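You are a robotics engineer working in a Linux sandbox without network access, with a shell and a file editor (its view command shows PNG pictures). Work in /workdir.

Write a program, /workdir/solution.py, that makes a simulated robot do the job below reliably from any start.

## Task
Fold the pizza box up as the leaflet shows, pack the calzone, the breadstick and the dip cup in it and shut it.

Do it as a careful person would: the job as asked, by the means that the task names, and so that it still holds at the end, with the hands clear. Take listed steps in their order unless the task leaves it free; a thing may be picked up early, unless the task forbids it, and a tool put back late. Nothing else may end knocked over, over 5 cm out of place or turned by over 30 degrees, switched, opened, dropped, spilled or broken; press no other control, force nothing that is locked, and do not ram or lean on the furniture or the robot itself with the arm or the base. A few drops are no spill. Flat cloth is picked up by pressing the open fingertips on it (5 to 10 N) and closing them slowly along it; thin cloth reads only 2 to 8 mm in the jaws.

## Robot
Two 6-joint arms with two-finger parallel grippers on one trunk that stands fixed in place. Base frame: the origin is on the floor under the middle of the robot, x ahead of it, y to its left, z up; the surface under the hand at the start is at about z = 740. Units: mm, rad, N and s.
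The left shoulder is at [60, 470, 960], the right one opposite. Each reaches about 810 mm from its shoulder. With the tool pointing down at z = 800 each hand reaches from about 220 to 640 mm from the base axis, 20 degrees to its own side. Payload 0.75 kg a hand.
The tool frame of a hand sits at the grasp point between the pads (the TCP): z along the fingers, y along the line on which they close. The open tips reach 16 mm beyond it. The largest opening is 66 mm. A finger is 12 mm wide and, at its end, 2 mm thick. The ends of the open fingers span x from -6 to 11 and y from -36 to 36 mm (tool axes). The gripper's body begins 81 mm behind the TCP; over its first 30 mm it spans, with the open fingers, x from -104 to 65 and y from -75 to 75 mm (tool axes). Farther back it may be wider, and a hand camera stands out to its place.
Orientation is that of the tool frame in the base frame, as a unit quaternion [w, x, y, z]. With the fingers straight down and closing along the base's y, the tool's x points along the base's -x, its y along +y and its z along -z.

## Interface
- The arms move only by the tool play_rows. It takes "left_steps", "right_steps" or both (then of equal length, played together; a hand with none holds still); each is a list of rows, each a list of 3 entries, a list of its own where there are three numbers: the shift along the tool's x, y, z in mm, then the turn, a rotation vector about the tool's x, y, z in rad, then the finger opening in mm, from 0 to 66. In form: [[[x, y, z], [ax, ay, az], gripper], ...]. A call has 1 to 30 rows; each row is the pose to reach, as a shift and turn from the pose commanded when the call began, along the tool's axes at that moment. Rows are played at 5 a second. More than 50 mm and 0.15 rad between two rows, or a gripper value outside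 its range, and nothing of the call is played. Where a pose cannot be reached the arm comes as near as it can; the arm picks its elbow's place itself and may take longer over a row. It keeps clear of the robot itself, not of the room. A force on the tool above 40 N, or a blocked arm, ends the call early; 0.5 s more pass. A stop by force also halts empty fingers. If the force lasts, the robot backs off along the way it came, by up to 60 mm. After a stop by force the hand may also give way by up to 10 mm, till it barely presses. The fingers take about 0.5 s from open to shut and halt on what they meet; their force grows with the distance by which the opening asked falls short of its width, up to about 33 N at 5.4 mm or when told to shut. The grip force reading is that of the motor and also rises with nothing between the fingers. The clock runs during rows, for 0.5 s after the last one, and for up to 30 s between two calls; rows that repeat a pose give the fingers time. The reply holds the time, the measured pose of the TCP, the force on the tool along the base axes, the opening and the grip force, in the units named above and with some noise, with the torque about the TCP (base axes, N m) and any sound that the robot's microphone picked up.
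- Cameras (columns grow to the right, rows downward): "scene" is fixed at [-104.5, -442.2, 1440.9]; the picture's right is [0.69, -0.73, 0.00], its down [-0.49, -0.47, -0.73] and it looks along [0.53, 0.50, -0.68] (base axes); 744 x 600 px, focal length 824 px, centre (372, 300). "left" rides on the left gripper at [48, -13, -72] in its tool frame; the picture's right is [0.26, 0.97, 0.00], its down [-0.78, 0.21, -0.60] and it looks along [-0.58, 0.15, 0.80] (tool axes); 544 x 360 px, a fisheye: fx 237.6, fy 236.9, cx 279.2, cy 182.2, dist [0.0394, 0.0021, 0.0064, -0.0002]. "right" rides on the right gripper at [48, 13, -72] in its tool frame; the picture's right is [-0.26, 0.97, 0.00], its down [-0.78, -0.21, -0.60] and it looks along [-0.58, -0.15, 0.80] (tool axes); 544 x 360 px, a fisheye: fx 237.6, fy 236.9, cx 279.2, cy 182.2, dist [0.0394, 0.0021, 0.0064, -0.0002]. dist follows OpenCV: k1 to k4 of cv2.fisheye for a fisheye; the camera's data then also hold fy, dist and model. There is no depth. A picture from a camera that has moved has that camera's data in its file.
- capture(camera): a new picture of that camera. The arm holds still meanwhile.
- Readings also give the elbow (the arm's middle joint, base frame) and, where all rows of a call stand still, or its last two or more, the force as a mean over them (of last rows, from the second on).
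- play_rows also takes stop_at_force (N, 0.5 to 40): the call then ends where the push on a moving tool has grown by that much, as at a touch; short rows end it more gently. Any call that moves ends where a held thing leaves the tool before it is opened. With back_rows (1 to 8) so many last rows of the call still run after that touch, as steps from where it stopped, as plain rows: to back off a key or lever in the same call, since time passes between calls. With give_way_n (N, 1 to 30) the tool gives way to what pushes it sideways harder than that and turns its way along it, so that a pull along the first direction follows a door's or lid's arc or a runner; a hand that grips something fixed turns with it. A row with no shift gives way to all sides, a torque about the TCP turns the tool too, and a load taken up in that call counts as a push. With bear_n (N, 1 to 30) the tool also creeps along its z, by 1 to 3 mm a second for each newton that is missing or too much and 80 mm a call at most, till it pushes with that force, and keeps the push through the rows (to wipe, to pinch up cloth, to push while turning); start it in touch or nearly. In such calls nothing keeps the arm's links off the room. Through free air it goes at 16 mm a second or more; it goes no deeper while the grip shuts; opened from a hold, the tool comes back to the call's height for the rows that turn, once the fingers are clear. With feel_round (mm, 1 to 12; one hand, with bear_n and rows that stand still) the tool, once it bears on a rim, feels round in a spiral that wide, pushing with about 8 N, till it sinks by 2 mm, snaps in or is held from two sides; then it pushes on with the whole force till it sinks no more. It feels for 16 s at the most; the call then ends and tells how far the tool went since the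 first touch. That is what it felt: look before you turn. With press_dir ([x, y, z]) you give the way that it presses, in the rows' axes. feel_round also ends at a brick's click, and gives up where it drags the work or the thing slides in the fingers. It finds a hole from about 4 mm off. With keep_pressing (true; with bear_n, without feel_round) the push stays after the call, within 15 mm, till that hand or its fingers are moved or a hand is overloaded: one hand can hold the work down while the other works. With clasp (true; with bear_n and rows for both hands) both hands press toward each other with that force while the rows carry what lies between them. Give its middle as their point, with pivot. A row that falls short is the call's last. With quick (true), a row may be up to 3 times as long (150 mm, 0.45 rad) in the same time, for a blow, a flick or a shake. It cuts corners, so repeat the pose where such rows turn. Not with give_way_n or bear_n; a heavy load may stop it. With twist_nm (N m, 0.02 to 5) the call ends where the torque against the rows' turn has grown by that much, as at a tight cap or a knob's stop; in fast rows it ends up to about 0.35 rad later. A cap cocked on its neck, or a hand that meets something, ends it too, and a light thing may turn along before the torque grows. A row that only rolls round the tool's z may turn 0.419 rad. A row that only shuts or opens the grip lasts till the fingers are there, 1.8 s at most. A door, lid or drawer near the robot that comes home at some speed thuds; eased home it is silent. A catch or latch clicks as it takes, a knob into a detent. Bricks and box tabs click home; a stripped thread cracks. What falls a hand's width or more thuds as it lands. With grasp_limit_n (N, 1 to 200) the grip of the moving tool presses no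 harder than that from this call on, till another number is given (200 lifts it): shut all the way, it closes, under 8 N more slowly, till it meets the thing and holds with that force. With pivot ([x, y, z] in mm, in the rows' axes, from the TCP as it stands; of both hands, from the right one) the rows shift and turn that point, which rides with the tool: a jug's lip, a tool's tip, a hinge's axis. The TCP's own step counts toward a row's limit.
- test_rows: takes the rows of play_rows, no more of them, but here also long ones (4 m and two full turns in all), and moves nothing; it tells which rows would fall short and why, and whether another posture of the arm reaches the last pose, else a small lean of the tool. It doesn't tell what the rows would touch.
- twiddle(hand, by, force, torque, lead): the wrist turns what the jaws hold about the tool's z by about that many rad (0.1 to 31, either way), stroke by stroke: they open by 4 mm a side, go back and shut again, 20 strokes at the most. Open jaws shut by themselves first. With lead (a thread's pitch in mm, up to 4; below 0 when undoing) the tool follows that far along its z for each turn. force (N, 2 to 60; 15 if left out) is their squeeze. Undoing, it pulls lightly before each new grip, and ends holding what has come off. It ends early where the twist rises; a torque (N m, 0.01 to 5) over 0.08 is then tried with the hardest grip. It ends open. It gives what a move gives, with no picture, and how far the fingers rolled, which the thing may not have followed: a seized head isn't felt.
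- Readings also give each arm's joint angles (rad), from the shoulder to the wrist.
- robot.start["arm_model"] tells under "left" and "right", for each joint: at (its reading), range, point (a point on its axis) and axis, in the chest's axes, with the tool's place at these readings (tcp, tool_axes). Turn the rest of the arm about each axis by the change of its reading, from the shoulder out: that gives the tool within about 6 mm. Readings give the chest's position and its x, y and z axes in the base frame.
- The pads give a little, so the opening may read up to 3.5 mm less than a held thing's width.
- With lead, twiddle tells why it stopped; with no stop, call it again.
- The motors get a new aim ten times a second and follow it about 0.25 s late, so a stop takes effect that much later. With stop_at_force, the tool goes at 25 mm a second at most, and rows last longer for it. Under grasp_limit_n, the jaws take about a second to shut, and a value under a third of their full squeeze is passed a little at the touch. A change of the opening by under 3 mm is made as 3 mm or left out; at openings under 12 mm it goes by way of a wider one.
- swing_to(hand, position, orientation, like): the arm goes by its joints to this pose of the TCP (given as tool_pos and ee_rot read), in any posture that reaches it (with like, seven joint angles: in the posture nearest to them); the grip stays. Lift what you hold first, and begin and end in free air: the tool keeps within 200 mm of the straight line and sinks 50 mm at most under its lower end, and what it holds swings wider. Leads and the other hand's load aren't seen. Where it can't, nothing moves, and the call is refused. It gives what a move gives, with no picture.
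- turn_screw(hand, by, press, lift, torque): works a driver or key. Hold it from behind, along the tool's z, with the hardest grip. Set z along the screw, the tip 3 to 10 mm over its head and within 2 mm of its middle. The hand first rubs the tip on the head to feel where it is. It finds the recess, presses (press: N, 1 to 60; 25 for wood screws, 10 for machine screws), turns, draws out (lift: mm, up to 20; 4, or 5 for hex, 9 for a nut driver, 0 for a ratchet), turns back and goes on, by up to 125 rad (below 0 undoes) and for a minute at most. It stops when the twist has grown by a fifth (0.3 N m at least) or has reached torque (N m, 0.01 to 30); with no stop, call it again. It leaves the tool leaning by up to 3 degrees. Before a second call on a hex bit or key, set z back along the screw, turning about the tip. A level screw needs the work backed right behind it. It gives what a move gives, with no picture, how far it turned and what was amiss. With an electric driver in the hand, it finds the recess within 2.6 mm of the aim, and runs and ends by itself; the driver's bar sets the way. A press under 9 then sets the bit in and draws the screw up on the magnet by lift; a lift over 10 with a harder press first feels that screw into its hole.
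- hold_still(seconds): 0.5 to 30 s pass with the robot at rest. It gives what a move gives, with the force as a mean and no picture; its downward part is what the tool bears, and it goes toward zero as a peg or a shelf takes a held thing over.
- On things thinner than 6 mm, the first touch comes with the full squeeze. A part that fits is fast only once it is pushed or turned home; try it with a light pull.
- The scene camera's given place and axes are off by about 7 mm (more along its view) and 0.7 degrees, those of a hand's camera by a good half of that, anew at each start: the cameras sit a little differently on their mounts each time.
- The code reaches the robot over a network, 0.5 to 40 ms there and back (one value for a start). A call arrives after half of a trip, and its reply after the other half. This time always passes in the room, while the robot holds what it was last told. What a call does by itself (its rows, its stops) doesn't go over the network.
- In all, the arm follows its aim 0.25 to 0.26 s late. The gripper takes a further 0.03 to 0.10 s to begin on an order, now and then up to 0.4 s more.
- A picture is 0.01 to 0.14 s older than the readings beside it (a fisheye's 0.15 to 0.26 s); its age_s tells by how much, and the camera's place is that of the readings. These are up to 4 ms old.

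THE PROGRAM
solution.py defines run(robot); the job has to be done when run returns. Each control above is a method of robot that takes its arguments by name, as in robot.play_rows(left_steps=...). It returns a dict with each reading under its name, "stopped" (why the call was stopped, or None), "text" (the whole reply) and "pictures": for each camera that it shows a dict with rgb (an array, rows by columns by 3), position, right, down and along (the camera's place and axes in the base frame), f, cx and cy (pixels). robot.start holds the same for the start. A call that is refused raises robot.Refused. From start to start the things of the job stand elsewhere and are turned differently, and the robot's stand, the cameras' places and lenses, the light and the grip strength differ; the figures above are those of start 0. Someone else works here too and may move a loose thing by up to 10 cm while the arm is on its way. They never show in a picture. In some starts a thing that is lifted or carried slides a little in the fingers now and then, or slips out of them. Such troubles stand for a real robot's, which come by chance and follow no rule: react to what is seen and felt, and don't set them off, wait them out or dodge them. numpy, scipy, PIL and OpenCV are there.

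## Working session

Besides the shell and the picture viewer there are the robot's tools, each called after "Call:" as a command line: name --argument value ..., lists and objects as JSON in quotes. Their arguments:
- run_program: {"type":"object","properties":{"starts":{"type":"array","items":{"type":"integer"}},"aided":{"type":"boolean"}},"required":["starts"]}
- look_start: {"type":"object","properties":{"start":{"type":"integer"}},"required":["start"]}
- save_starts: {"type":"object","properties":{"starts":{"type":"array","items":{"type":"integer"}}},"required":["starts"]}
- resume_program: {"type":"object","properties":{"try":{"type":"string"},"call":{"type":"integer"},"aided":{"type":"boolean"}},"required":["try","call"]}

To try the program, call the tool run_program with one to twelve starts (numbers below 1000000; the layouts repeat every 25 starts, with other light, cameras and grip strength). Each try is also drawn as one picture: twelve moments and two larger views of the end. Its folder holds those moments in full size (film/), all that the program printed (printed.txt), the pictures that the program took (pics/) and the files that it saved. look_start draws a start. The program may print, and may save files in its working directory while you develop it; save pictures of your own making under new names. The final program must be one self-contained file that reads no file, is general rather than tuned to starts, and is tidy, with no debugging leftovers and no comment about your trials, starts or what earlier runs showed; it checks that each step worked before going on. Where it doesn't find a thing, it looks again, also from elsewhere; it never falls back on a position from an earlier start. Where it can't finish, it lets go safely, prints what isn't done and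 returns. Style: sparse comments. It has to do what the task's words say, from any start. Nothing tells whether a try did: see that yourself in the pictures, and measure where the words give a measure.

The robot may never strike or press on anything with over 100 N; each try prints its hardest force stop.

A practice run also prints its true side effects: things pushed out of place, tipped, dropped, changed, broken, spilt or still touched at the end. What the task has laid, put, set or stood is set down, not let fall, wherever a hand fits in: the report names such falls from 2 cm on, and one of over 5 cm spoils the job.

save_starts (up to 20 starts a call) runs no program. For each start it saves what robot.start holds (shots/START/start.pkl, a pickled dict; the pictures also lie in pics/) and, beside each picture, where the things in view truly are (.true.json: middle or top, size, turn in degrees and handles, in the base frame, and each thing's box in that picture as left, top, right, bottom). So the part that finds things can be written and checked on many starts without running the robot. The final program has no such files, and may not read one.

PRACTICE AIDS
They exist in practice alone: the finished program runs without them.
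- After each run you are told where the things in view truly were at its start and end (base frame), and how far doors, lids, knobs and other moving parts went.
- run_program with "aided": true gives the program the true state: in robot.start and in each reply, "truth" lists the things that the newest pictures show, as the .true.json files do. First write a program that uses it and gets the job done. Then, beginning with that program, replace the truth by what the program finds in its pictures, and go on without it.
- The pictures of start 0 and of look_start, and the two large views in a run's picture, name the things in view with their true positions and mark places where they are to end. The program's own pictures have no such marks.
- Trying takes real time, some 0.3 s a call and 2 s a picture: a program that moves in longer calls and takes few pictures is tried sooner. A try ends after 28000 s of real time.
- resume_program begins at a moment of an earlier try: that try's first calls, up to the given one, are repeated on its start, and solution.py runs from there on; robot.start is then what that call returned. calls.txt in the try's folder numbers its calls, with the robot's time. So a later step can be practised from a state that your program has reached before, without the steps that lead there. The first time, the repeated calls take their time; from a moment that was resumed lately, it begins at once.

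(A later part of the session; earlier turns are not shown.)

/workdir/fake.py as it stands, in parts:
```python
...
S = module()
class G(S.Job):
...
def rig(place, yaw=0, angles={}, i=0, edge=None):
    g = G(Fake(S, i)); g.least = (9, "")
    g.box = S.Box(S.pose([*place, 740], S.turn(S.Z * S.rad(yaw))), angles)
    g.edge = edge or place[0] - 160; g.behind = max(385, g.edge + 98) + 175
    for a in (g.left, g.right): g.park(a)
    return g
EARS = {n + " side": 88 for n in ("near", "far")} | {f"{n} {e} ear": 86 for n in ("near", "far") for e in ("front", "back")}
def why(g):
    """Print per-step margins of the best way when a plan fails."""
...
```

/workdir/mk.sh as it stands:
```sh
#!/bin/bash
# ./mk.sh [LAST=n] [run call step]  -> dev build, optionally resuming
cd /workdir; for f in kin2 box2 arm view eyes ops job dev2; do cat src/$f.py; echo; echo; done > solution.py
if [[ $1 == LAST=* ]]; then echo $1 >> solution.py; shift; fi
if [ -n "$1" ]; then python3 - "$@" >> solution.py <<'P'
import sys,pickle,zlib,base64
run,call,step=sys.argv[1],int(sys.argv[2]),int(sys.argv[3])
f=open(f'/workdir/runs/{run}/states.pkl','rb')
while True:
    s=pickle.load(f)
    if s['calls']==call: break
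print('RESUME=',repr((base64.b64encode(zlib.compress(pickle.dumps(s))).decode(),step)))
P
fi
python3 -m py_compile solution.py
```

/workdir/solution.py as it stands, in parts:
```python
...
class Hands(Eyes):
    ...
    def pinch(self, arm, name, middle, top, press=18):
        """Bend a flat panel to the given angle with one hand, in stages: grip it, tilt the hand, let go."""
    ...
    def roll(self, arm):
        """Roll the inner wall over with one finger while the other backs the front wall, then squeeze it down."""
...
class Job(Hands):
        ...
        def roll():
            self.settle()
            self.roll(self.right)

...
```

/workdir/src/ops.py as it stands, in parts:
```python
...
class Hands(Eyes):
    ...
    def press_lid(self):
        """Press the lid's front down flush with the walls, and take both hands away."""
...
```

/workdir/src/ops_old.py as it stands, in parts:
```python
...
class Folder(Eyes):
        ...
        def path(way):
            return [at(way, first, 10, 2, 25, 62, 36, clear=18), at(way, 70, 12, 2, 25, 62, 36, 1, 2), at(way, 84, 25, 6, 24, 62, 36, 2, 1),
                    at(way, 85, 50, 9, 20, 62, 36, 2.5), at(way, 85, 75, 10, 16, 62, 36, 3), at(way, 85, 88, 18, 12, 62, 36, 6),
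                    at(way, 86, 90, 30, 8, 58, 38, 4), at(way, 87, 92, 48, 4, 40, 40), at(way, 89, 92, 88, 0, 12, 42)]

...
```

```bash
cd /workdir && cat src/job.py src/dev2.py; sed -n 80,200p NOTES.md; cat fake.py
```

```text
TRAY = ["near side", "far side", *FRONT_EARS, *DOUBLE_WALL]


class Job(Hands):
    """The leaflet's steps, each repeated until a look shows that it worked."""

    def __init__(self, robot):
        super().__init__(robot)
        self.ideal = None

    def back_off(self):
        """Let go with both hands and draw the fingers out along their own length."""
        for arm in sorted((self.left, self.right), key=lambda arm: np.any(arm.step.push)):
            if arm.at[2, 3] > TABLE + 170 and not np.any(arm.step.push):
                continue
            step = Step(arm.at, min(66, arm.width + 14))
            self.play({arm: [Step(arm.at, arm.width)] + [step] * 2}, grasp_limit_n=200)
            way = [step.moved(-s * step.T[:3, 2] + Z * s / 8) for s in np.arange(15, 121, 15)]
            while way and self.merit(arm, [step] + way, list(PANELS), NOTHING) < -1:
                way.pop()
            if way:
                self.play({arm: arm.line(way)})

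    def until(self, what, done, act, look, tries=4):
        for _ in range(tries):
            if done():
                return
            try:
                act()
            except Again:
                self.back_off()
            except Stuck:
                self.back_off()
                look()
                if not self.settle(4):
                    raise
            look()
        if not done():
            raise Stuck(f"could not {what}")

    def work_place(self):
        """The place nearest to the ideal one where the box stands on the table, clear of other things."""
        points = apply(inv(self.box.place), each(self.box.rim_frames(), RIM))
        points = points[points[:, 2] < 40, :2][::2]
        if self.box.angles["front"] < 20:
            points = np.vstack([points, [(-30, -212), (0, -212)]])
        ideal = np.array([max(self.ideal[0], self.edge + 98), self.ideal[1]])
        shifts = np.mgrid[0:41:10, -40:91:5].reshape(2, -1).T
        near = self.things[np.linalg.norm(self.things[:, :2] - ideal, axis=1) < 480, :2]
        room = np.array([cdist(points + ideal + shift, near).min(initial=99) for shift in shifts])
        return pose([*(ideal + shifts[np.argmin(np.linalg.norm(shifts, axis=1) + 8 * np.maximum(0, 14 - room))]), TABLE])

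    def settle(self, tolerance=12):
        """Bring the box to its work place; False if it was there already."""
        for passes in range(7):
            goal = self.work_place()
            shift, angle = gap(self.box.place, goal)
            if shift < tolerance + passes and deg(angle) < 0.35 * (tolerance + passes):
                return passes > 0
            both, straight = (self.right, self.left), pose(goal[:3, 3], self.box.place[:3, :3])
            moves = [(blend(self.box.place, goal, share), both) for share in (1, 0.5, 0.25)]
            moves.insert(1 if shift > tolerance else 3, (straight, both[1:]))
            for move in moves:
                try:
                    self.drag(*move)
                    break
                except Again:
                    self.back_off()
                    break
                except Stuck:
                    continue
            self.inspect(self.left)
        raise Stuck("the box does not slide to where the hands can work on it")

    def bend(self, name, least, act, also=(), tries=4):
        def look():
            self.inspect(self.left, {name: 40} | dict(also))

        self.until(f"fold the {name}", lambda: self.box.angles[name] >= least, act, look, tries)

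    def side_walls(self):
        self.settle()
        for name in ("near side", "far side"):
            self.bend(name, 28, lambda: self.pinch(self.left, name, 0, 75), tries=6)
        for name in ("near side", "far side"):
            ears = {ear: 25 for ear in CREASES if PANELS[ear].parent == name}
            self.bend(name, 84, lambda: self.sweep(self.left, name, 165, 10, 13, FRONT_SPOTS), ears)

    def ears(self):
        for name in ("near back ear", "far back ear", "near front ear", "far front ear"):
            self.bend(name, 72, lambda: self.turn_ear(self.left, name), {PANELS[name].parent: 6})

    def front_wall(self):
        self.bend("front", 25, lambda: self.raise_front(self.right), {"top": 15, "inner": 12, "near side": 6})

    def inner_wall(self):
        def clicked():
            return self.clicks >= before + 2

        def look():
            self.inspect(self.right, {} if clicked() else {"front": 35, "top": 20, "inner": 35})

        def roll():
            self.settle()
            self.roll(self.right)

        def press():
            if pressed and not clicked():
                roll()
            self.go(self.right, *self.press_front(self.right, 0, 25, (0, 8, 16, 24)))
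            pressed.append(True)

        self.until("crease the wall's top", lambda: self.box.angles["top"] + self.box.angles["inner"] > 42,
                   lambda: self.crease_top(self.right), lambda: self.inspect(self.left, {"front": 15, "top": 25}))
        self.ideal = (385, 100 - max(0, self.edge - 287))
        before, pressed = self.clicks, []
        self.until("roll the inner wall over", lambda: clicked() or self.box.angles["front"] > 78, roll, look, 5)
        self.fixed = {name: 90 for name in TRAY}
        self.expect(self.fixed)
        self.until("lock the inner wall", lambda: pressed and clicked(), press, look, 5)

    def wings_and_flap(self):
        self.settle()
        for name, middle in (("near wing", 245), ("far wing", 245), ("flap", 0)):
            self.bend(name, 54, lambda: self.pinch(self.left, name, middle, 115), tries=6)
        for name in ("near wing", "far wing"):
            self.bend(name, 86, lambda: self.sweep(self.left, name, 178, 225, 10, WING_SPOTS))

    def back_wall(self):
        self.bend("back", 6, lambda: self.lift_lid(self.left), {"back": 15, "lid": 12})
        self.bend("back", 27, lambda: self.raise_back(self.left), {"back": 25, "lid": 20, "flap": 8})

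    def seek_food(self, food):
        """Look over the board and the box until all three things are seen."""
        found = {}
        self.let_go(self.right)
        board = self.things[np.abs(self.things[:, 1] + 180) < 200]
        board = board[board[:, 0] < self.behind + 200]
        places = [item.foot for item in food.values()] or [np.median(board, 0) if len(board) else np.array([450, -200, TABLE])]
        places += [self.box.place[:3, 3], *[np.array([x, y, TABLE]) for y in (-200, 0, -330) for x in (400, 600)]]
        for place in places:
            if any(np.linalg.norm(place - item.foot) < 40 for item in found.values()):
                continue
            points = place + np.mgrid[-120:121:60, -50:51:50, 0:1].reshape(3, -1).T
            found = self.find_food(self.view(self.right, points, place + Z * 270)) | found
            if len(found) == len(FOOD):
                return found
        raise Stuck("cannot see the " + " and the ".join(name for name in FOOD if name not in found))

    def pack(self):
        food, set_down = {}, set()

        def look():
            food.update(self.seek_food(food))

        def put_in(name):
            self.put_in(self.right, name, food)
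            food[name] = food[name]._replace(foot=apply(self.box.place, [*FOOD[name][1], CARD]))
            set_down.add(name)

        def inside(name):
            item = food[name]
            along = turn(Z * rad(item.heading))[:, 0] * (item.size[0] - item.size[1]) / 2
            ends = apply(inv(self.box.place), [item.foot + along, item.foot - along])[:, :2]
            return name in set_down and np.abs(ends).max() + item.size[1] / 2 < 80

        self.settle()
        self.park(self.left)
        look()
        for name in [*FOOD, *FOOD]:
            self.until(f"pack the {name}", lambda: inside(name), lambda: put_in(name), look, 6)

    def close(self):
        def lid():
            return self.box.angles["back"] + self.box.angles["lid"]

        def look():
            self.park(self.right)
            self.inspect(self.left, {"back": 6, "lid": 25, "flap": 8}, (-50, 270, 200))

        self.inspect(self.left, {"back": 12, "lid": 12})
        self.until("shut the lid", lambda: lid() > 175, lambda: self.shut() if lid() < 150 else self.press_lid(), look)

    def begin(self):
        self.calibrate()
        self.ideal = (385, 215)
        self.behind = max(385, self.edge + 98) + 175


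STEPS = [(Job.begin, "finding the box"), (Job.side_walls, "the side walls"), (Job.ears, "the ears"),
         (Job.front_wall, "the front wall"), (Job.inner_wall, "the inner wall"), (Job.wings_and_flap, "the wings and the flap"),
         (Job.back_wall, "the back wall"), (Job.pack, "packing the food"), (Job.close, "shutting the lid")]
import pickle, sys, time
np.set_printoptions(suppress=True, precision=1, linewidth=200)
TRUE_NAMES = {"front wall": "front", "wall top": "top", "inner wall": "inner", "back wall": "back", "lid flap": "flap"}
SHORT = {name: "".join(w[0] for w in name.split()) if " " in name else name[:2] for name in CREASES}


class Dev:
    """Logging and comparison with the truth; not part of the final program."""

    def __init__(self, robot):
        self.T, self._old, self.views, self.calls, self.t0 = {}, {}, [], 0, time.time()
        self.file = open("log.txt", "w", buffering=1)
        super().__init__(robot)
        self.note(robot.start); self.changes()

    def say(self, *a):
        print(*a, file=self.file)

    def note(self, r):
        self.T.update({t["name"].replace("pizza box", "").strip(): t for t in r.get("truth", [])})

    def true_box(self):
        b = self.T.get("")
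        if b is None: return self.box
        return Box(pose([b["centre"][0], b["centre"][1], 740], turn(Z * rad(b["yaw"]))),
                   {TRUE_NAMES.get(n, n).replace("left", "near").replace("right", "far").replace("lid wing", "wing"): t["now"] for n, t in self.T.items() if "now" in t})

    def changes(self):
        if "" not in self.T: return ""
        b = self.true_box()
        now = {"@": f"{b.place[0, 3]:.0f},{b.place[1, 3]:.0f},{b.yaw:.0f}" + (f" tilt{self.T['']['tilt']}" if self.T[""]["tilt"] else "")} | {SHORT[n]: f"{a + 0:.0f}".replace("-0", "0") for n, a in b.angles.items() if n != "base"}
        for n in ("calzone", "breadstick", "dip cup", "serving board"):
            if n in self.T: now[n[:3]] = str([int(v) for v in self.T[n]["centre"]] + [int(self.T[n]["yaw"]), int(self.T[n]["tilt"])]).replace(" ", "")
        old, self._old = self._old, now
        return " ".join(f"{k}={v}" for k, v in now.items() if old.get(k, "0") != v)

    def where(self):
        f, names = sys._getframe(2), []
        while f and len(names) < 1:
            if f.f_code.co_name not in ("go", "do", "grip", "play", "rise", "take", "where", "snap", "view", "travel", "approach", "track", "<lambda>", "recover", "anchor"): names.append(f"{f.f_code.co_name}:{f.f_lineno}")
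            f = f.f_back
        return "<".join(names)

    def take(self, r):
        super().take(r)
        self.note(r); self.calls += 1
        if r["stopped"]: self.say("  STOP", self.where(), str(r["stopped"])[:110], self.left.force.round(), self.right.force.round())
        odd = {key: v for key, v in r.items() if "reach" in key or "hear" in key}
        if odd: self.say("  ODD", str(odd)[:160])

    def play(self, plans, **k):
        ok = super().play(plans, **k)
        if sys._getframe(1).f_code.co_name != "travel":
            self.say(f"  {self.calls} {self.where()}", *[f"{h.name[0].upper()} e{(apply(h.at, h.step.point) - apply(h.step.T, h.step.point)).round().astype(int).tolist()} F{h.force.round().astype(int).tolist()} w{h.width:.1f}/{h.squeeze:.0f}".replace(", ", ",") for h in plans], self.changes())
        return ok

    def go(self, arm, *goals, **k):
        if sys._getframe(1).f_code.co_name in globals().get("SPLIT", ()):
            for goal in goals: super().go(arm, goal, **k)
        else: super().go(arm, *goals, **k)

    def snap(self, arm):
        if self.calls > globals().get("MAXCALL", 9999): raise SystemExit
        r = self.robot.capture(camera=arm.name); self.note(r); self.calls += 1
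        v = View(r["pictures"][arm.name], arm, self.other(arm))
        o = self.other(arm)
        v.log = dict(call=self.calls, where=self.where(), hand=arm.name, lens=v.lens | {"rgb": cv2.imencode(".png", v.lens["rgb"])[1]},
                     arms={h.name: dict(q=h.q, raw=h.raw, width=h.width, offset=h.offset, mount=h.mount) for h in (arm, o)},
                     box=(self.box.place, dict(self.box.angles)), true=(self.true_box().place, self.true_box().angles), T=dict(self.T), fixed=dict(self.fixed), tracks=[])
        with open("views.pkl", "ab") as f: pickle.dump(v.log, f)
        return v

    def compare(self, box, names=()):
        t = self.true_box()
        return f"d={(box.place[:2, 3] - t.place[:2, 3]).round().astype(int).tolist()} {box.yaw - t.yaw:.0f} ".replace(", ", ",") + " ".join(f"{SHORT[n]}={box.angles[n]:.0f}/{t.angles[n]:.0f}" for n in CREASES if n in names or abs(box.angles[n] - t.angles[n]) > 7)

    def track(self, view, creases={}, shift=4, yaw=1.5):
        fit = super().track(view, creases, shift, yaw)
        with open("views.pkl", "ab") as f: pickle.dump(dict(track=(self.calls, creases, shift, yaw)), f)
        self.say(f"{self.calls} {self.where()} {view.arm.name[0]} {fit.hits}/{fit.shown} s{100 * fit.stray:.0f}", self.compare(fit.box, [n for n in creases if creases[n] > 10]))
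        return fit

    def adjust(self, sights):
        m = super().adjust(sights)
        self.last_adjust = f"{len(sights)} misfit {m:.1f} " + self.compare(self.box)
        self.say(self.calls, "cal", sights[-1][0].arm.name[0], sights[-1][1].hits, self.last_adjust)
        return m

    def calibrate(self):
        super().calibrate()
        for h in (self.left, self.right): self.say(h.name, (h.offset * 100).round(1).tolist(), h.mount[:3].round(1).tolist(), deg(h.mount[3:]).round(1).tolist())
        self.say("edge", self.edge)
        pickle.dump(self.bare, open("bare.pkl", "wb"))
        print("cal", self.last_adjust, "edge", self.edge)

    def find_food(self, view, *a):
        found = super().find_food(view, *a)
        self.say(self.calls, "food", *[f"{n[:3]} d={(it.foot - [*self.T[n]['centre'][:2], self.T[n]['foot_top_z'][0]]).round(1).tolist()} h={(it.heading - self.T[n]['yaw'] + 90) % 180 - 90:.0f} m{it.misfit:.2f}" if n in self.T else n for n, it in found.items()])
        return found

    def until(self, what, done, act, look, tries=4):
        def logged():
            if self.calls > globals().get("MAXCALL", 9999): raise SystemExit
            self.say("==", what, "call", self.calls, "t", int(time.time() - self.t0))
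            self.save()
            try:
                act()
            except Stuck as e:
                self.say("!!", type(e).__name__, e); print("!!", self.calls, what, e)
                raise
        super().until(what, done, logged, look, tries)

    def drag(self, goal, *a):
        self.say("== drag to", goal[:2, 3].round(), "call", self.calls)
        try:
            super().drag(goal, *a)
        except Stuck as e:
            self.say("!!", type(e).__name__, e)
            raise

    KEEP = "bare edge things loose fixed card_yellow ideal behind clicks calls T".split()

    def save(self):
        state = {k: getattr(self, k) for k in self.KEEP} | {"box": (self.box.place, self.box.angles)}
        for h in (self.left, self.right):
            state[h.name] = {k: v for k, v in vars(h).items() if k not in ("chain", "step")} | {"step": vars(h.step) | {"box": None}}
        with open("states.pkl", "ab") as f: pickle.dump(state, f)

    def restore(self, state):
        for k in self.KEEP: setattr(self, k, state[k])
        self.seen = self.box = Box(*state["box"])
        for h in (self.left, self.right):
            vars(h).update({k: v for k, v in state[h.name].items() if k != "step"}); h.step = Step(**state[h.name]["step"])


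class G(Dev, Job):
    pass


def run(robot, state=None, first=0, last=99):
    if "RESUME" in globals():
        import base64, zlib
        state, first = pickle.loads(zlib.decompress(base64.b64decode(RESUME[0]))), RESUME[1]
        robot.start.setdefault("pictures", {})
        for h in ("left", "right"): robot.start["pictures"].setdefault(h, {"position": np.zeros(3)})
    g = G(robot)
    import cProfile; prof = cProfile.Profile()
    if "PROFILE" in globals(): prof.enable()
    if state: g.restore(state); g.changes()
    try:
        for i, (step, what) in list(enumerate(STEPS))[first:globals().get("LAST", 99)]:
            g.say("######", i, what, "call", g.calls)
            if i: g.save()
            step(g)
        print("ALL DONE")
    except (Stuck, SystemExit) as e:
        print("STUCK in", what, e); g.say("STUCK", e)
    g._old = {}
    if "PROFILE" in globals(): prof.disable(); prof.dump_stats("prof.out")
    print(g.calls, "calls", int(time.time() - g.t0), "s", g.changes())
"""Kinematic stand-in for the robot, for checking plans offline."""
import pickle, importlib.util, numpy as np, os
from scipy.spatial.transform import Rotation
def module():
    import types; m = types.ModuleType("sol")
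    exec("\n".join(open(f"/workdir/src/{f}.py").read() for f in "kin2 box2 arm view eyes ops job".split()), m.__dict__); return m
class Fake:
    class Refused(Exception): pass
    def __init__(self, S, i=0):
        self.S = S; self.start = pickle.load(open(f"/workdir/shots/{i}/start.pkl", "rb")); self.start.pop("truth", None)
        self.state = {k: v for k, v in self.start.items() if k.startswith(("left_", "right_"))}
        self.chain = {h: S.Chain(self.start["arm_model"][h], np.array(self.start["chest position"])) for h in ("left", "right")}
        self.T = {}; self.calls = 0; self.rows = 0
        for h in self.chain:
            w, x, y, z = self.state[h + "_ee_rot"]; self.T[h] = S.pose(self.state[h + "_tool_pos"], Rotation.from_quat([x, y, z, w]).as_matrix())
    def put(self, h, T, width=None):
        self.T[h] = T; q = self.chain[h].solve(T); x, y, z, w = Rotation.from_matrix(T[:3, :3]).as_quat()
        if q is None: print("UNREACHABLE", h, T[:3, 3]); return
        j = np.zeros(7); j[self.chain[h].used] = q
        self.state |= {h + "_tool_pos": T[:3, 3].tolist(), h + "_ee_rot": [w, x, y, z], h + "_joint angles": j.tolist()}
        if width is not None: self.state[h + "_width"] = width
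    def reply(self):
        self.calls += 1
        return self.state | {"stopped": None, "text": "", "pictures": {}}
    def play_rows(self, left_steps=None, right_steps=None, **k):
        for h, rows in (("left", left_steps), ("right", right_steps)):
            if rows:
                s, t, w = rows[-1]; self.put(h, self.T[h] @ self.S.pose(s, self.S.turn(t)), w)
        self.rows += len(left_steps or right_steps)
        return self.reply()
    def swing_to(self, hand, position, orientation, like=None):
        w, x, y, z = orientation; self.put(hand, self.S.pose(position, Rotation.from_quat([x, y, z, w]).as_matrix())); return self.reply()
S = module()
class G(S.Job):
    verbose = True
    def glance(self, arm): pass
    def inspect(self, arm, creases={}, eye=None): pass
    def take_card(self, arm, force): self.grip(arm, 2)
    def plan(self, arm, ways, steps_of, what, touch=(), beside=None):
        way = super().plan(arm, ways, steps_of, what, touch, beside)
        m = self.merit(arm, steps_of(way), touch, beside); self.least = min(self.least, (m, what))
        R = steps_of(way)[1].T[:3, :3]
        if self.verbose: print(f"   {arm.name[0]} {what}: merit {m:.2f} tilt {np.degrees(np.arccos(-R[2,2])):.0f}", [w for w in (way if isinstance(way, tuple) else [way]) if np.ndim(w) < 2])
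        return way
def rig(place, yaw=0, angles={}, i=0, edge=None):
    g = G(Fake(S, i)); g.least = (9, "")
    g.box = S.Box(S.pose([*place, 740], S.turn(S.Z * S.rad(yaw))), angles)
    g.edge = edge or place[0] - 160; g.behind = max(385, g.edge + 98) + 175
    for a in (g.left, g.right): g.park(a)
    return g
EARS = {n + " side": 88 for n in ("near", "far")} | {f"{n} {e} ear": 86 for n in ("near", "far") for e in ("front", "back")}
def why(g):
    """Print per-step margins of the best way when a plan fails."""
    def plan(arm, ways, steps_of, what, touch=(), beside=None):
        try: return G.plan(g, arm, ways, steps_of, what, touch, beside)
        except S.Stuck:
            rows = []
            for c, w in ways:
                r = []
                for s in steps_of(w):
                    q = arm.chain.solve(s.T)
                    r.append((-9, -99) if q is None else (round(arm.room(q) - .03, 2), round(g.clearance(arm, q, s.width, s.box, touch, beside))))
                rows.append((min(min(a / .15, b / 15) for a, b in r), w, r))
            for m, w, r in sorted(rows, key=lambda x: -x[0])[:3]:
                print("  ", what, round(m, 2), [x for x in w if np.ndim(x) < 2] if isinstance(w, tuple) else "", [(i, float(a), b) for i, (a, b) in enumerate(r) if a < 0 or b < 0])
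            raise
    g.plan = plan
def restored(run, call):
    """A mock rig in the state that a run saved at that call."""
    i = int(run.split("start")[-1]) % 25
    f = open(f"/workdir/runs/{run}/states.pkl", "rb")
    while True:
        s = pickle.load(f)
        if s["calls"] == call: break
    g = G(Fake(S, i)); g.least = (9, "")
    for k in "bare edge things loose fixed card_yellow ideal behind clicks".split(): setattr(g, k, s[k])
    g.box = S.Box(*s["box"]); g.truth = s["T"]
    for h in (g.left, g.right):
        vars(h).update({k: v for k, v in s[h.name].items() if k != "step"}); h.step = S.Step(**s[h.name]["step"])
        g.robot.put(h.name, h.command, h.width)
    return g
```

```bash
cd /workdir && ./mk.sh && echo 'MAXCALL=1000' >> solution.py && cat > /tmp/pc.py <<'E'
import sys; sys.path.insert(0,'/workdir')
from fake import *
import time
G.verbose=True
for place in ((385,215),(423,245)):
    g=rig(place); why(g)
    g.level=lambda arm,p:-2.5
    g.bite=lambda *a:200
    for n in ("near side","far side"):
        try: g.pinch(g.left,n,0,75)
        except S.Stuck as e: print(e)
T={n:90 for n in S.TRAY}|EARS
for place in ((385,100),(423,62)):
    g=rig(place,0,T|{"front":90,"top":90,"inner":90}); why(g)
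    g.level=lambda arm,p:-2.5
    g.bite=lambda *a:200
    for n,m in (("near wing",245),("far wing",245),("flap",0)):
        try: g.pinch(g.left,n,m,115)
        except S.Stuck as e: print(e)
    try: g.roll(g.right)
    except S.Stuck as e: print(e)
    g=rig(place,0,T|{"back":88,"lid":75,"flap":90,"near wing":90,"far wing":90}); why(g)
    try: g.press_lid()
    except S.Stuck as e: print(e)
E
python3 /tmp/pc.py
```

```text
   l lift the near side: merit 0.48 tilt 0 [0, 0, -1]
   l lift the far side: merit 0.48 tilt 0 [0, 0, -1]
   l lift the near side: merit 0.48 tilt 0 [0, 0, -1]
   lift the far side -0.33 [0, -14, -1] [(1, 0.38, -5), (2, -0.02, 22)]
   lift the far side -0.33 [0, 14, 1] [(1, 0.24, -5)]
   lift the far side -0.33 [25, -14, -1] [(1, 0.4, -5), (2, -0.03, 22)]
the left arm finds no way to lift the far side
   l lift the near wing: merit 0.48 tilt 0 [245, 0, 1]
   l lift the far wing: merit 0.48 tilt 7 [245, 7, -1]
   l lift the flap: merit 0.48 tilt 0 [0, 0, -1]
   r roll the inner wall over: merit 1.00 tilt 22 [0, 22, -1, 55]
   l hold the box: merit 0.95 tilt 44 [(0, 60)]
   r press the lid: merit 1.00 tilt 40 [1]
   l lift the near wing: merit 0.48 tilt 0 [245, 0, 1]
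   l lift the far wing: merit 0.15 tilt 0 [245, 0, -1]
   l lift the flap: merit 0.48 tilt 0 [0, 0, -1]
   r roll the inner wall over: merit 1.00 tilt 16 [0, 16, 1, 55]
   l hold the box: merit 0.95 tilt 44 [(0, 60)]
   r press the lid: merit 1.00 tilt 40 [1]
```

Call:
run_program --starts '[1,2,4,5,6,9,10,14,15,16,22,24]' --aided true

```text
start 1: the program ran to its end; ended at 444 s after 189 calls; force stops 0; side effects: none; picture: runs/080_start1/film.png
truly, at the start (base frame, mm): pizza box middle [447.0, 127.0, 741.0], turned 39.0 degrees; calzone middle [373.0, -224.0, 761.0], turned -71.0 degrees; pizza box inside top [446.0, 128.0, 743.0], turned 39.0 degrees; breadstick middle [456.0, -206.0, 760.0], turned -84.0 degrees; dip cup middle [534.0, -190.0, 762.0], turned -68.0 degrees; pizza box left back ear middle [286.0, 147.0, 741.0], turned to 0.0 degrees (shut 90.0, open 0.0); pizza box left side middle [360.0, 56.0, 741.0], turned to 0.0 degrees (shut 90.0, open 0.0); pizza box back wall middle [373.0, 218.0, 741.0], turned to -0.0 degrees (shut 90.0, open 0.0); pizza box left lid wing middle [221.0, 243.0, 741.0], turned to 0.0 degrees (shut 90.0, open 0.0); pizza box lid middle [302.0, 305.0, 741.0], turned to -0.0 degrees (shut 90.0, open 0.0); serving board middle [456.0, -206.0, 745.0], turned -78.0 degrees; pizza box right back ear middle [460.0, 288.0, 741.0], turned to 0.0 degrees (shut 90.0, open 0.0); pizza box left front ear middle [434.0, -35.0, 741.0], turned to -0.0 degrees (shut 90.0, open 0.0); pizza box right side middle [534.0, 197.0, 741.0], turned to -0.0 degrees (shut 90.0, open 0.0); pizza box front wall middle [521.0, 36.0, 741.0], turned to -0.0 degrees (shut 90.0, open 0.0); pizza box right lid wing middle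 [379.0, 372.0, 741.0], turned to 0.0 degrees (shut 90.0, open 0.0)
truly, at the end (base frame, mm): pizza box middle [387.0, 212.0, 742.0], turned 1.0 degrees; calzone middle [373.0, -224.0, 761.0], turned -71.0 degrees; pizza box inside top [387.0, 214.0, 743.0], turned 1.0 degrees; pizza box inner wall middle [391.0, 37.0, 742.0], turned to 0.1 degrees (shut 90.0, open 0.0); pizza box wall top middle [390.0, 66.0, 742.0], turned to -0.0 degrees (shut 90.0, open 0.0); pizza box front wall middle [390.0, 95.0, 742.0], turned to -0.0 degrees (shut 90.0, open 0.0); pizza box left front ear middle [282.0, 92.0, 756.0], turned to 0.8 degrees (shut 90.0, open 0.0); pizza box right front ear middle [502.0, 97.0, 743.0], turned to 0.1 degrees (shut 90.0, open 0.0); pizza box left side middle [280.0, 210.0, 756.0], turned to 34.3 degrees (shut 90.0, open 0.0); pizza box left back ear middle [277.0, 327.0, 756.0], turned to 0.0 degrees (shut 90.0, open 0.0); pizza box right side middle [499.0, 214.0, 743.0], turned to 3.1 degrees (shut 90.0, open 0.0); pizza box back wall middle [385.0, 329.0, 742.0], turned to -0.0 degrees (shut 90.0, open 0.0); serving board middle [456.0, -206.0, 745.0], turned -78.0 degrees; pizza box right back ear middle [497.0, 331.0, 743.0], turned to 0.1 degrees (shut 90.0, open 0.0); pizza box left lid wing middle [280.0, 443.0, 742.0], turned to 0.1 degrees (shut 90.0, open 0.0); pizza box lid middle [382.0, 441.0, 741.0], turned to 0.0 degrees (shut 90.0, open 0.0)
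truly, parts that move: pizza box left back ear turns from 90 (shut) to 0 (open) degrees: 0 at the start, 0 to 0 on the way, 0 at the end; pizza box left side turns from 90 (shut) to 0 (open) degrees: 0 at the start, -0.1 to 76.9 on the way, 34.3 at the end; pizza box back wall turns from 90 (shut) to 0 (open) degrees: -0 at the start, -0.1 to 0.1 on the way, -0 at the end; pizza box left lid wing turns from 90 (shut) to 0 (open) degrees: 0 at the start, 0 to 0.1 on the way, 0.1 at the end; pizza box lid turns from 90 (shut) to 0 (open) degrees: -0 at the start, -0.1 to 0.1 on the way, 0 at the end; pizza box right back ear turns from 90 (shut) to 0 (open) degrees: 0 at the start, 0 to 0.1 on the way, 0.1 at the end; pizza box left front ear turns from 90 (shut) to 0 (open) degrees: -0 at the start, -0 to 1.1 on the way, 0.8 at the end; pizza box right side turns from 90 (shut) to 0 (open) degrees: -0 at the start, -0 to 3.7 on the way, 3.1 at the end
cal 14 misfit 4.1 d=[2,3] 0  edge 232.0
!! 109 fold the far side the left arm finds no way to lift the far side
STUCK in the side walls the box does not slide to where the hands can work on it
189 calls 477 s @=387,212,1 ns=34 nfe=1 fs=3 cal=[373,-224,761,-71,0] bre=[456,-206,760,-84,0] dip=[534,-190,762,-68,0] ser=[456,-206,745,-78,0]

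start 2: the program ran to its end; ended at 378 s after 160 calls; force stops 1, the hardest at 40 N; side effects: none; picture: runs/080_start2/film.png
truly, at the start (base frame, mm): pizza box middle [382.0, 43.0, 741.0], turned -19.0 degrees; calzone middle [368.0, -244.0, 761.0], turned -88.0 degrees; pizza box inside top [382.0, 45.0, 743.0], turned -19.0 degrees; breadstick middle [453.0, -251.0, 760.0], turned -101.0 degrees; dip cup middle [533.0, -258.0, 762.0], turned -85.0 degrees; pizza box left side middle [275.0, 79.0, 741.0], turned to 0.0 degrees (shut 90.0, open 0.0); pizza box front wall middle [344.0, -68.0, 741.0], turned to -0.0 degrees (shut 90.0, open 0.0); pizza box wall top middle [335.0, -95.0, 741.0], turned to -0.0 degrees (shut 90.0, open 0.0); pizza box left front ear middle [238.0, -32.0, 741.0], turned to -0.0 degrees (shut 90.0, open 0.0); pizza box right side middle [488.0, 7.0, 741.0], turned to 0.0 degrees (shut 90.0, open 0.0); pizza box back wall middle [419.0, 154.0, 741.0], turned to -0.0 degrees (shut 90.0, open 0.0); pizza box inner wall middle [326.0, -122.0, 741.0], turned to 0.0 degrees (shut 90.0, open 0.0); pizza box left back ear middle [313.0, 190.0, 741.0], turned to 0.0 degrees (shut 90.0, open 0.0); pizza box right front ear middle [450.0, -104.0, 741.0], turned to -0.0 degrees (shut 90.0, open 0.0); serving board middle [453.0, -251.0, 745.0], turned -95.0 degrees; pizza box right back ear middle [525.0, 118.0, 741.0], turned to 0.0 degrees (shut 90.0, open 0.0)
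truly, at the end (base frame, mm): pizza box middle [385.0, 208.0, 742.0], turned -2.0 degrees; calzone middle [368.0, -244.0, 761.0], turned -88.0 degrees; pizza box inside top [385.0, 210.0, 743.0], turned -2.0 degrees; breadstick middle [453.0, -251.0, 760.0], turned -101.0 degrees; dip cup middle [533.0, -258.0, 762.0], turned -85.0 degrees; pizza box right side middle [497.0, 204.0, 742.0], turned to 0.0 degrees (shut 90.0, open 0.0); pizza box right front ear middle [492.0, 86.0, 742.0], turned to 0.0 degrees (shut 90.0, open 0.0); pizza box front wall middle [380.0, 91.0, 742.0], turned to 0.0 degrees (shut 90.0, open 0.0); pizza box wall top middle [379.0, 62.0, 742.0], turned to 0.1 degrees (shut 90.0, open 0.0); pizza box right back ear middle [501.0, 321.0, 742.0], turned to 0.0 degrees (shut 90.0, open 0.0); pizza box inner wall middle [378.0, 34.0, 742.0], turned to -0.0 degrees (shut 90.0, open 0.0); pizza box left side middle [287.0, 212.0, 765.0], turned to 63.7 degrees (shut 90.0, open 0.0); pizza box left front ear middle [283.0, 95.0, 764.0], turned to 0.0 degrees (shut 90.0, open 0.0); pizza box back wall middle [390.0, 325.0, 741.0], turned to -0.0 degrees (shut 90.0, open 0.0); leaflet middle [723.0, 160.0, 873.0], turned -94.0 degrees; pizza box left back ear middle [292.0, 329.0, 764.0], turned to 0.0 degrees (shut 90.0, open 0.0)
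truly, parts that move: pizza box left side turns from 90 (shut) to 0 (open) degrees: 0 at the start, 0 to 118.2 on the way, 63.7 at the end; pizza box front wall turns from 90 (shut) to 0 (open) degrees: -0 at the start, -0 to -0 on the way, 0 at the end; pizza box wall top turns from 90 (shut) to 0 (open) degrees: -0 at the start, -0 to 0.1 on the way, 0.1 at the end; pizza box left front ear turns from 90 (shut) to 0 (open) degrees: -0 at the start, -0 to -0 on the way, 0 at the end; pizza box right side turns from 90 (shut) to 0 (open) degrees: 0 at the start, 0 to 0.1 on the way, 0 at the end; pizza box back wall turns from 90 (shut) to 0 (open) degrees: -0 at the start, -0.1 to -0 on the way, -0 at the end; pizza box inner wall turns from 90 (shut) to 0 (open) degrees: 0 at the start, 0 to 0 on the way, -0 at the end; pizza box left back ear turns from 90 (shut) to 0 (open) degrees: 0 at the start, 0 to 0 on the way, 0 at the end
cal 13 misfit 4.4 d=[0,4] 1  edge 176.0
!! 79 fold the near side a move was cut short
!! 94 fold the near side the finger slid over the edge
!! 110 fold the near side the finger slid over the edge
!! 125 fold the near side the finger slid over the edge
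!! 140 fold the near side the finger slid over the edge
!! 156 fold the near side the finger slid over the edge
STUCK in the side walls could not fold the near side
160 calls 393 s @=385,208,-2 ns=64 cal=[368,-244,761,-88,0] bre=[453,-251,760,-101,0] dip=[533,-258,762,-85,0] ser=[453,-251,745,-95,0]

start 4: the program ran to its end; ended at 1192 s after 527 calls; force stops 4, the hardest at 51 N; side effects: none; picture: runs/080_start4/film.png
truly, at the start (base frame, mm): pizza box middle [412.0, 115.0, 741.0], turned 11.0 degrees; calzone middle [512.0, -184.0, 761.0], turned -96.0 degrees; pizza box inside top [412.0, 117.0, 743.0], turned 11.0 degrees; breadstick middle [595.0, -203.0, 760.0], turned -109.0 degrees; dip cup middle [673.0, -222.0, 762.0], turned -93.0 degrees; pizza box left side middle [302.0, 94.0, 741.0], turned to 0.0 degrees (shut 90.0, open 0.0); pizza box left front ear middle [324.0, -21.0, 741.0], turned to -0.0 degrees (shut 90.0, open 0.0); pizza box left back ear middle [281.0, 209.0, 741.0], turned to 0.0 degrees (shut 90.0, open 0.0); pizza box front wall middle [434.0, 0.0, 741.0], turned to -0.0 degrees (shut 90.0, open 0.0); pizza box back wall middle [391.0, 230.0, 741.0], turned to -0.0 degrees (shut 90.0, open 0.0); pizza box wall top middle [439.0, -29.0, 741.0], turned to -0.0 degrees (shut 90.0, open 0.0); pizza box inner wall middle [445.0, -57.0, 741.0], turned to -0.0 degrees (shut 90.0, open 0.0); pizza box right side middle [523.0, 136.0, 741.0], turned to 0.0 degrees (shut 90.0, open 0.0); pizza box right front ear middle [544.0, 20.0, 741.0], turned to -0.0 degrees (shut 90.0, open 0.0); pizza box right back ear middle [501.0, 250.0, 741.0], turned to 0.0 degrees (shut 90.0, open 0.0); pizza box left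 lid wing middle [269.0, 325.0, 741.0], turned to 0.0 degrees (shut 90.0, open 0.0)
truly, at the end (base frame, mm): pizza box back wall middle [384.0, 185.0, 767.0], turned to 87.7 degrees (shut 90.0, open 0.0); pizza box lid middle [380.0, 100.0, 790.0], turned to 93.8 degrees (shut 90.0, open 0.0); pizza box left lid wing middle [298.0, 100.0, 770.0], turned to 89.9 degrees (shut 90.0, open 0.0); pizza box left side middle [293.0, 96.0, 767.0], turned to 89.5 degrees (shut 90.0, open 0.0); pizza box right side middle [467.0, 89.0, 767.0], turned to 89.5 degrees (shut 90.0, open 0.0); pizza box wall top middle [376.0, 4.0, 793.0], turned to 89.8 degrees (shut 90.0, open 0.0); pizza box inner wall middle [376.0, 8.0, 767.0], turned to 89.4 degrees (shut 90.0, open 0.0); pizza box front wall middle [376.0, 1.0, 767.0], turned to 89.4 degrees (shut 90.0, open 0.0); leaflet middle [750.0, 155.0, 873.0], turned -88.0 degrees; serving board middle [595.0, -203.0, 745.0], turned -103.0 degrees
truly, parts that move: pizza box left side turns from 90 (shut) to 0 (open) degrees: 0 at the start, 0 to 163.2 on the way, 89.5 at the end; pizza box left front ear turns from 90 (shut) to 0 (open) degrees: -0 at the start, -78.8 to 143.8 on the way, 89.6 at the end; pizza box left back ear turns from 90 (shut) to 0 (open) degrees: 0 at the start, -78.8 to 141.1 on the way, 89.6 at the end; pizza box front wall turns from 90 (shut) to 0 (open) degrees: -0 at the start, -9.2 to 90.5 on the way, 89.4 at the end; pizza box back wall turns from 90 (shut) to 0 (open) degrees: -0 at the start, -1.9 to 90.5 on the way, 87.7 at the end; pizza box wall top turns from 90 (shut) to 0 (open) degrees: -0 at the start, -0.3 to 97.2 on the way, 89.8 at the end; pizza box inner wall turns from 90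 (shut) to 0 (open) degrees: -0 at the start, -0 to 110 on the way, 89.4 at the end; pizza box right side turns from 90 (shut) to 0 (open) degrees: 0 at the start, 0 to 162.6 on the way, 89.5 at the end
cal 14 misfit 3.8 d=[2,-2] -1  edge 272.0
!! 79 fold the near side a move was cut short
!! 101 fold the far side a move was cut short
!! 289 fold the near wing a move was cut short
!! 342 fold the far wing a move was cut short
!! 443 pack the dip cup the dip cup has moved
ALL DONE
527 calls 1507 s @=380,93,-2 fr=89 to=90 in=89 ba=88 li=94 fl=86 ns=90 nfe=90 nbe=90 nw=90 fs=90 ffe=90 fbe=90 fw=94 cal=[348,66,754,-89,0] bre=[420,93,753,-92,0] dip=[357,142,756,-12,0] ser=[595,-203,745,-103,0]

start 5: the program ran to its end; ended at 19 s after 9 calls; force stops 0; side effects: none; picture: runs/080_start5/film.png
truly, at the start (base frame, mm): pizza box middle [321.0, 192.0, 741.0], turned 21.0 degrees; calzone middle [613.0, -174.0, 761.0], turned 83.0 degrees; pizza box inside top [321.0, 193.0, 743.0], turned 21.0 degrees; breadstick middle [530.0, -153.0, 760.0], turned 70.0 degrees; dip cup middle [453.0, -133.0, 762.0], turned 86.0 degrees; pizza box front wall middle [364.0, 82.0, 741.0], turned to -0.0 degrees (shut 90.0, open 0.0); pizza box wall top middle [374.0, 55.0, 741.0], turned to -0.0 degrees (shut 90.0, open 0.0); pizza box inner wall middle [384.0, 29.0, 741.0], turned to -0.0 degrees (shut 90.0, open 0.0); pizza box left front ear middle [259.0, 42.0, 741.0], turned to -0.0 degrees (shut 90.0, open 0.0); pizza box right front ear middle [468.0, 123.0, 741.0], turned to -0.0 degrees (shut 90.0, open 0.0); pizza box left side middle [217.0, 151.0, 741.0], turned to 0.0 degrees (shut 90.0, open 0.0); pizza box right side middle [426.0, 232.0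, 741.0], turned to 0.0 degrees (shut 90.0, open 0.0); serving board middle [530.0, -153.0, 745.0], turned 76.0 degrees; pizza box back wall middle [279.0, 301.0, 741.0], turned to -0.0 degrees (shut 90.0, open 0.0); pizza box left back ear middle [175.0, 260.0, 741.0], turned to 0.0 degrees (shut 90.0, open 0.0); pizza box right back ear middle [383.0, 341.0, 741.0], turned to 0.0 degrees (shut 90.0, open 0.0)
truly, at the end (base frame, mm): pizza box middle [321.0, 192.0, 741.0], turned 21.0 degrees; calzone middle [613.0, -174.0, 761.0], turned 83.0 degrees; pizza box inside top [321.0, 193.0, 743.0], turned 21.0 degrees; breadstick middle [530.0, -153.0, 760.0], turned 70.0 degrees; dip cup middle [453.0, -133.0, 762.0], turned 86.0 degrees; pizza box right lid wing middle [332.0, 445.0, 741.0], turned to 0.0 degrees (shut 90.0, open 0.0); pizza box lid middle [238.0, 405.0, 741.0], turned to -0.0 degrees (shut 90.0, open 0.0); pizza box right back ear middle [383.0, 341.0, 741.0], turned to 0.0 degrees (shut 90.0, open 0.0); pizza box back wall middle [279.0, 301.0, 741.0], turned to -0.0 degrees (shut 90.0, open 0.0); pizza box lid flap middle [200.0, 506.0, 741.0], turned to 0.0 degrees (shut 90.0, open 0.0); pizza box left lid wing middle [142.0, 372.0, 741.0], turned to 0.0 degrees (shut 90.0, open 0.0); pizza box left back ear middle [175.0, 260.0, 741.0], turned to 0.0 degrees (shut 90.0, open 0.0); pizza box right side middle [426.0, 232.0, 741.0], turned to 0.0 degrees (shut 90.0, open 0.0); pizza box left side middle [217.0, 151.0, 741.0], turned to 0.0 degrees (shut 90.0, open 0.0); pizza box right front ear middle [468.0, 123.0, 741.0], turned to -0.0 degrees (shut 90.0, open 0.0); pizza box front wall middle [364.0, 82.0, 741.0], turned to -0.0 degrees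 (shut 90.0, open 0.0)
truly, parts that move: pizza box front wall turns from 90 (shut) to 0 (open) degrees: -0 at the start, -0 to -0 on the way, -0 at the end; pizza box wall top turns from 90 (shut) to 0 (open) degrees: -0 at the start, -0 to -0 on the way, -0 at the end; pizza box inner wall turns from 90 (shut) to 0 (open) degrees: -0 at the start, -0 to -0 on the way, -0 at the end; pizza box left front ear turns from 90 (shut) to 0 (open) degrees: -0 at the start, -0 to -0 on the way, -0 at the end; pizza box right front ear turns from 90 (shut) to 0 (open) degrees: -0 at the start, -0 to -0 on the way, -0 at the end; pizza box left side turns from 90 (shut) to 0 (open) degrees: 0 at the start, 0 to 0 on the way, 0 at the end; pizza box right side turns from 90 (shut) to 0 (open) degrees: 0 at the start, 0 to 0 on the way, 0 at the end; pizza box back wall turns from 90 (shut) to 0 (open) degrees: -0 at the start, -0 to -0 on the way, -0 at the end
STUCK in finding the box the left arm finds no place to look from
9 calls 19 s @=321,192,21 cal=[613,-174,761,83,0] bre=[530,-153,760,70,0] dip=[453,-133,762,86,0] ser=[530,-153,745,76,0]

start 6: the program ran to its end; ended at 371 s after 157 calls; force stops 0; side effects: none; picture: runs/080_start6/film.png
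truly, at the start (base frame, mm): pizza box middle [439.0, 220.0, 741.0], turned -2.0 degrees; calzone middle [403.0, -109.0, 761.0], turned -100.0 degrees; pizza box inside top [439.0, 222.0, 743.0], turned -2.0 degrees; breadstick middle [485.0, -133.0, 760.0], turned -113.0 degrees; dip cup middle [561.0, -157.0, 762.0], turned -97.0 degrees; serving board middle [485.0, -133.0, 745.0], turned -107.0 degrees; pizza box inner wall middle [432.0, 45.0, 741.0], turned to 0.0 degrees (shut 90.0, open 0.0); pizza box left side middle [327.0, 225.0, 741.0], turned to 0.0 degrees (shut 90.0, open 0.0); pizza box left front ear middle [322.0, 107.0, 741.0], turned to -0.0 degrees (shut 90.0, open 0.0); pizza box wall top middle [433.0, 74.0, 741.0], turned to -0.0 degrees (shut 90.0, open 0.0); pizza box front wall middle [434.0, 103.0, 741.0], turned to -0.0 degrees (shut 90.0, open 0.0); pizza box left back ear middle [332.0, 341.0, 741.0], turned to 0.0 degrees (shut 90.0, open 0.0); pizza box back wall middle [444.0, 337.0, 741.0], turned to -0.0 degrees (shut 90.0, open 0.0); pizza box right front ear middle [546.0, 98.0, 741.0], turned to -0.0 degrees (shut 90.0, open 0.0); pizza box right side middle [551.0, 215.0, 741.0], turned to 0.0 degrees (shut 90.0, open 0.0); pizza box left lid wing middle [347.0, 457.0, 741.0], turned to 0.0 degrees (shut 90.0, open 0.0)
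truly, at the end (base frame, mm): pizza box middle [413.0, 215.0, 741.0], turned 0.0 degrees; calzone middle [403.0, -109.0, 761.0], turned -100.0 degrees; pizza box inside top [413.0, 217.0, 743.0], turned 0.0 degrees; breadstick middle [485.0, -133.0, 760.0], turned -113.0 degrees; dip cup middle [561.0, -157.0, 762.0], turned -97.0 degrees; pizza box right side middle [525.0, 215.0, 742.0], turned to 0.3 degrees (shut 90.0, open 0.0); pizza box right front ear middle [525.0, 97.0, 742.0], turned to 0.2 degrees (shut 90.0, open 0.0); pizza box front wall middle [413.0, 98.0, 742.0], turned to 0.0 degrees (shut 90.0, open 0.0); pizza box inner wall middle [413.0, 40.0, 742.0], turned to 0.1 degrees (shut 90.0, open 0.0); pizza box wall top middle [413.0, 69.0, 742.0], turned to -0.1 degrees (shut 90.0, open 0.0); leaflet middle [696.0, 281.0, 873.0], turned -92.0 degrees; pizza box left front ear middle [313.0, 98.0, 763.0], turned to 0.0 degrees (shut 90.0, open 0.0); pizza box right back ear middle [525.0, 331.0, 742.0], turned to 0.2 degrees (shut 90.0, open 0.0); pizza box left side middle [313.0, 215.0, 763.0], turned to 58.1 degrees (shut 90.0, open 0.0); serving board middle [485.0, -133.0, 745.0], turned -107.0 degrees; pizza box back wall middle [413.0, 332.0, 742.0], turned to 0.0 degrees (shut 90.0, open 0.0)
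truly, parts that move: pizza box inner wall turns from 90 (shut) to 0 (open) degrees: 0 at the start, 0 to 0.1 on the way, 0.1 at the end; pizza box left side turns from 90 (shut) to 0 (open) degrees: 0 at the start, 0 to 111.8 on the way, 58.1 at the end; pizza box left front ear turns from 90 (shut) to 0 (open) degrees: -0 at the start, -0 to -0 on the way, 0 at the end; pizza box wall top turns from 90 (shut) to 0 (open) degrees: -0 at the start, -0.1 to -0 on the way, -0.1 at the end; pizza box front wall turns from 90 (shut) to 0 (open) degrees: -0 at the start, -0 to 0.3 on the way, 0 at the end; pizza box left back ear turns from 90 (shut) to 0 (open) degrees: 0 at the start, 0 to 0 on the way, 0 at the end; pizza box back wall turns from 90 (shut) to 0 (open) degrees: -0 at the start, -0 to -0 on the way, 0 at the end; pizza box right front ear turns from 90 (shut) to 0 (open) degrees: -0 at the start, -0 to 0.3 on the way, 0.2 at the end
cal 14 misfit 3.2 d=[0,3] 0  edge 176.0
!! 103 fold the near side the finger slid over the edge
!! 121 fold the near side the finger slid over the edge
!! 137 fold the near side the finger slid over the edge
!! 153 fold the near side the finger slid over the edge
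STUCK in the side walls could not fold the near side
157 calls 382 s @=413,215,0 ns=58 cal=[403,-109,761,-100,0] bre=[485,-133,760,-113,0] dip=[561,-157,762,-97,0] ser=[485,-133,745,-107,0]

start 9: the program ran to its end; ended at 430 s after 172 calls; force stops 0; side effects: none; picture: runs/080_start9/film.png
truly, at the start (base frame, mm): pizza box middle [389.0, 76.0, 741.0], turned 35.0 degrees; calzone middle [311.0, -232.0, 761.0], turned -89.0 degrees; pizza box inside top [388.0, 77.0, 743.0], turned 35.0 degrees; breadstick middle [395.0, -241.0, 760.0], turned -102.0 degrees; dip cup middle [475.0, -250.0, 762.0], turned -86.0 degrees; serving board middle [395.0, -241.0, 745.0], turned -96.0 degrees; pizza box left side middle [297.0, 11.0, 741.0], turned to 0.0 degrees (shut 90.0, open 0.0); pizza box left front ear middle [365.0, -85.0, 741.0], turned to -0.0 degrees (shut 90.0, open 0.0); pizza box left back ear middle [230.0, 107.0, 741.0], turned to 0.0 degrees (shut 90.0, open 0.0); pizza box inner wall middle [489.0, -67.0, 741.0], turned to 0.0 degrees (shut 90.0, open 0.0); pizza box back wall middle [322.0, 172.0, 741.0], turned to -0.0 degrees (shut 90.0, open 0.0); pizza box wall top middle [473.0, -44.0, 741.0], turned to -0.0 degrees (shut 90.0, open 0.0); pizza box front wall middle [456.0, -20.0, 741.0], turned to -0.0 degrees (shut 90.0, open 0.0); pizza box left lid wing middle [172.0, 208.0, 741.0], turned to 0.0 degrees (shut 90.0, open 0.0); pizza box right side middle [481.0, 140.0, 741.0], turned to -0.0 degrees (shut 90.0, open 0.0); pizza box lid middle [258.0, 264.0, 741.0], turned to -0.0 degrees (shut 90.0, open 0.0)
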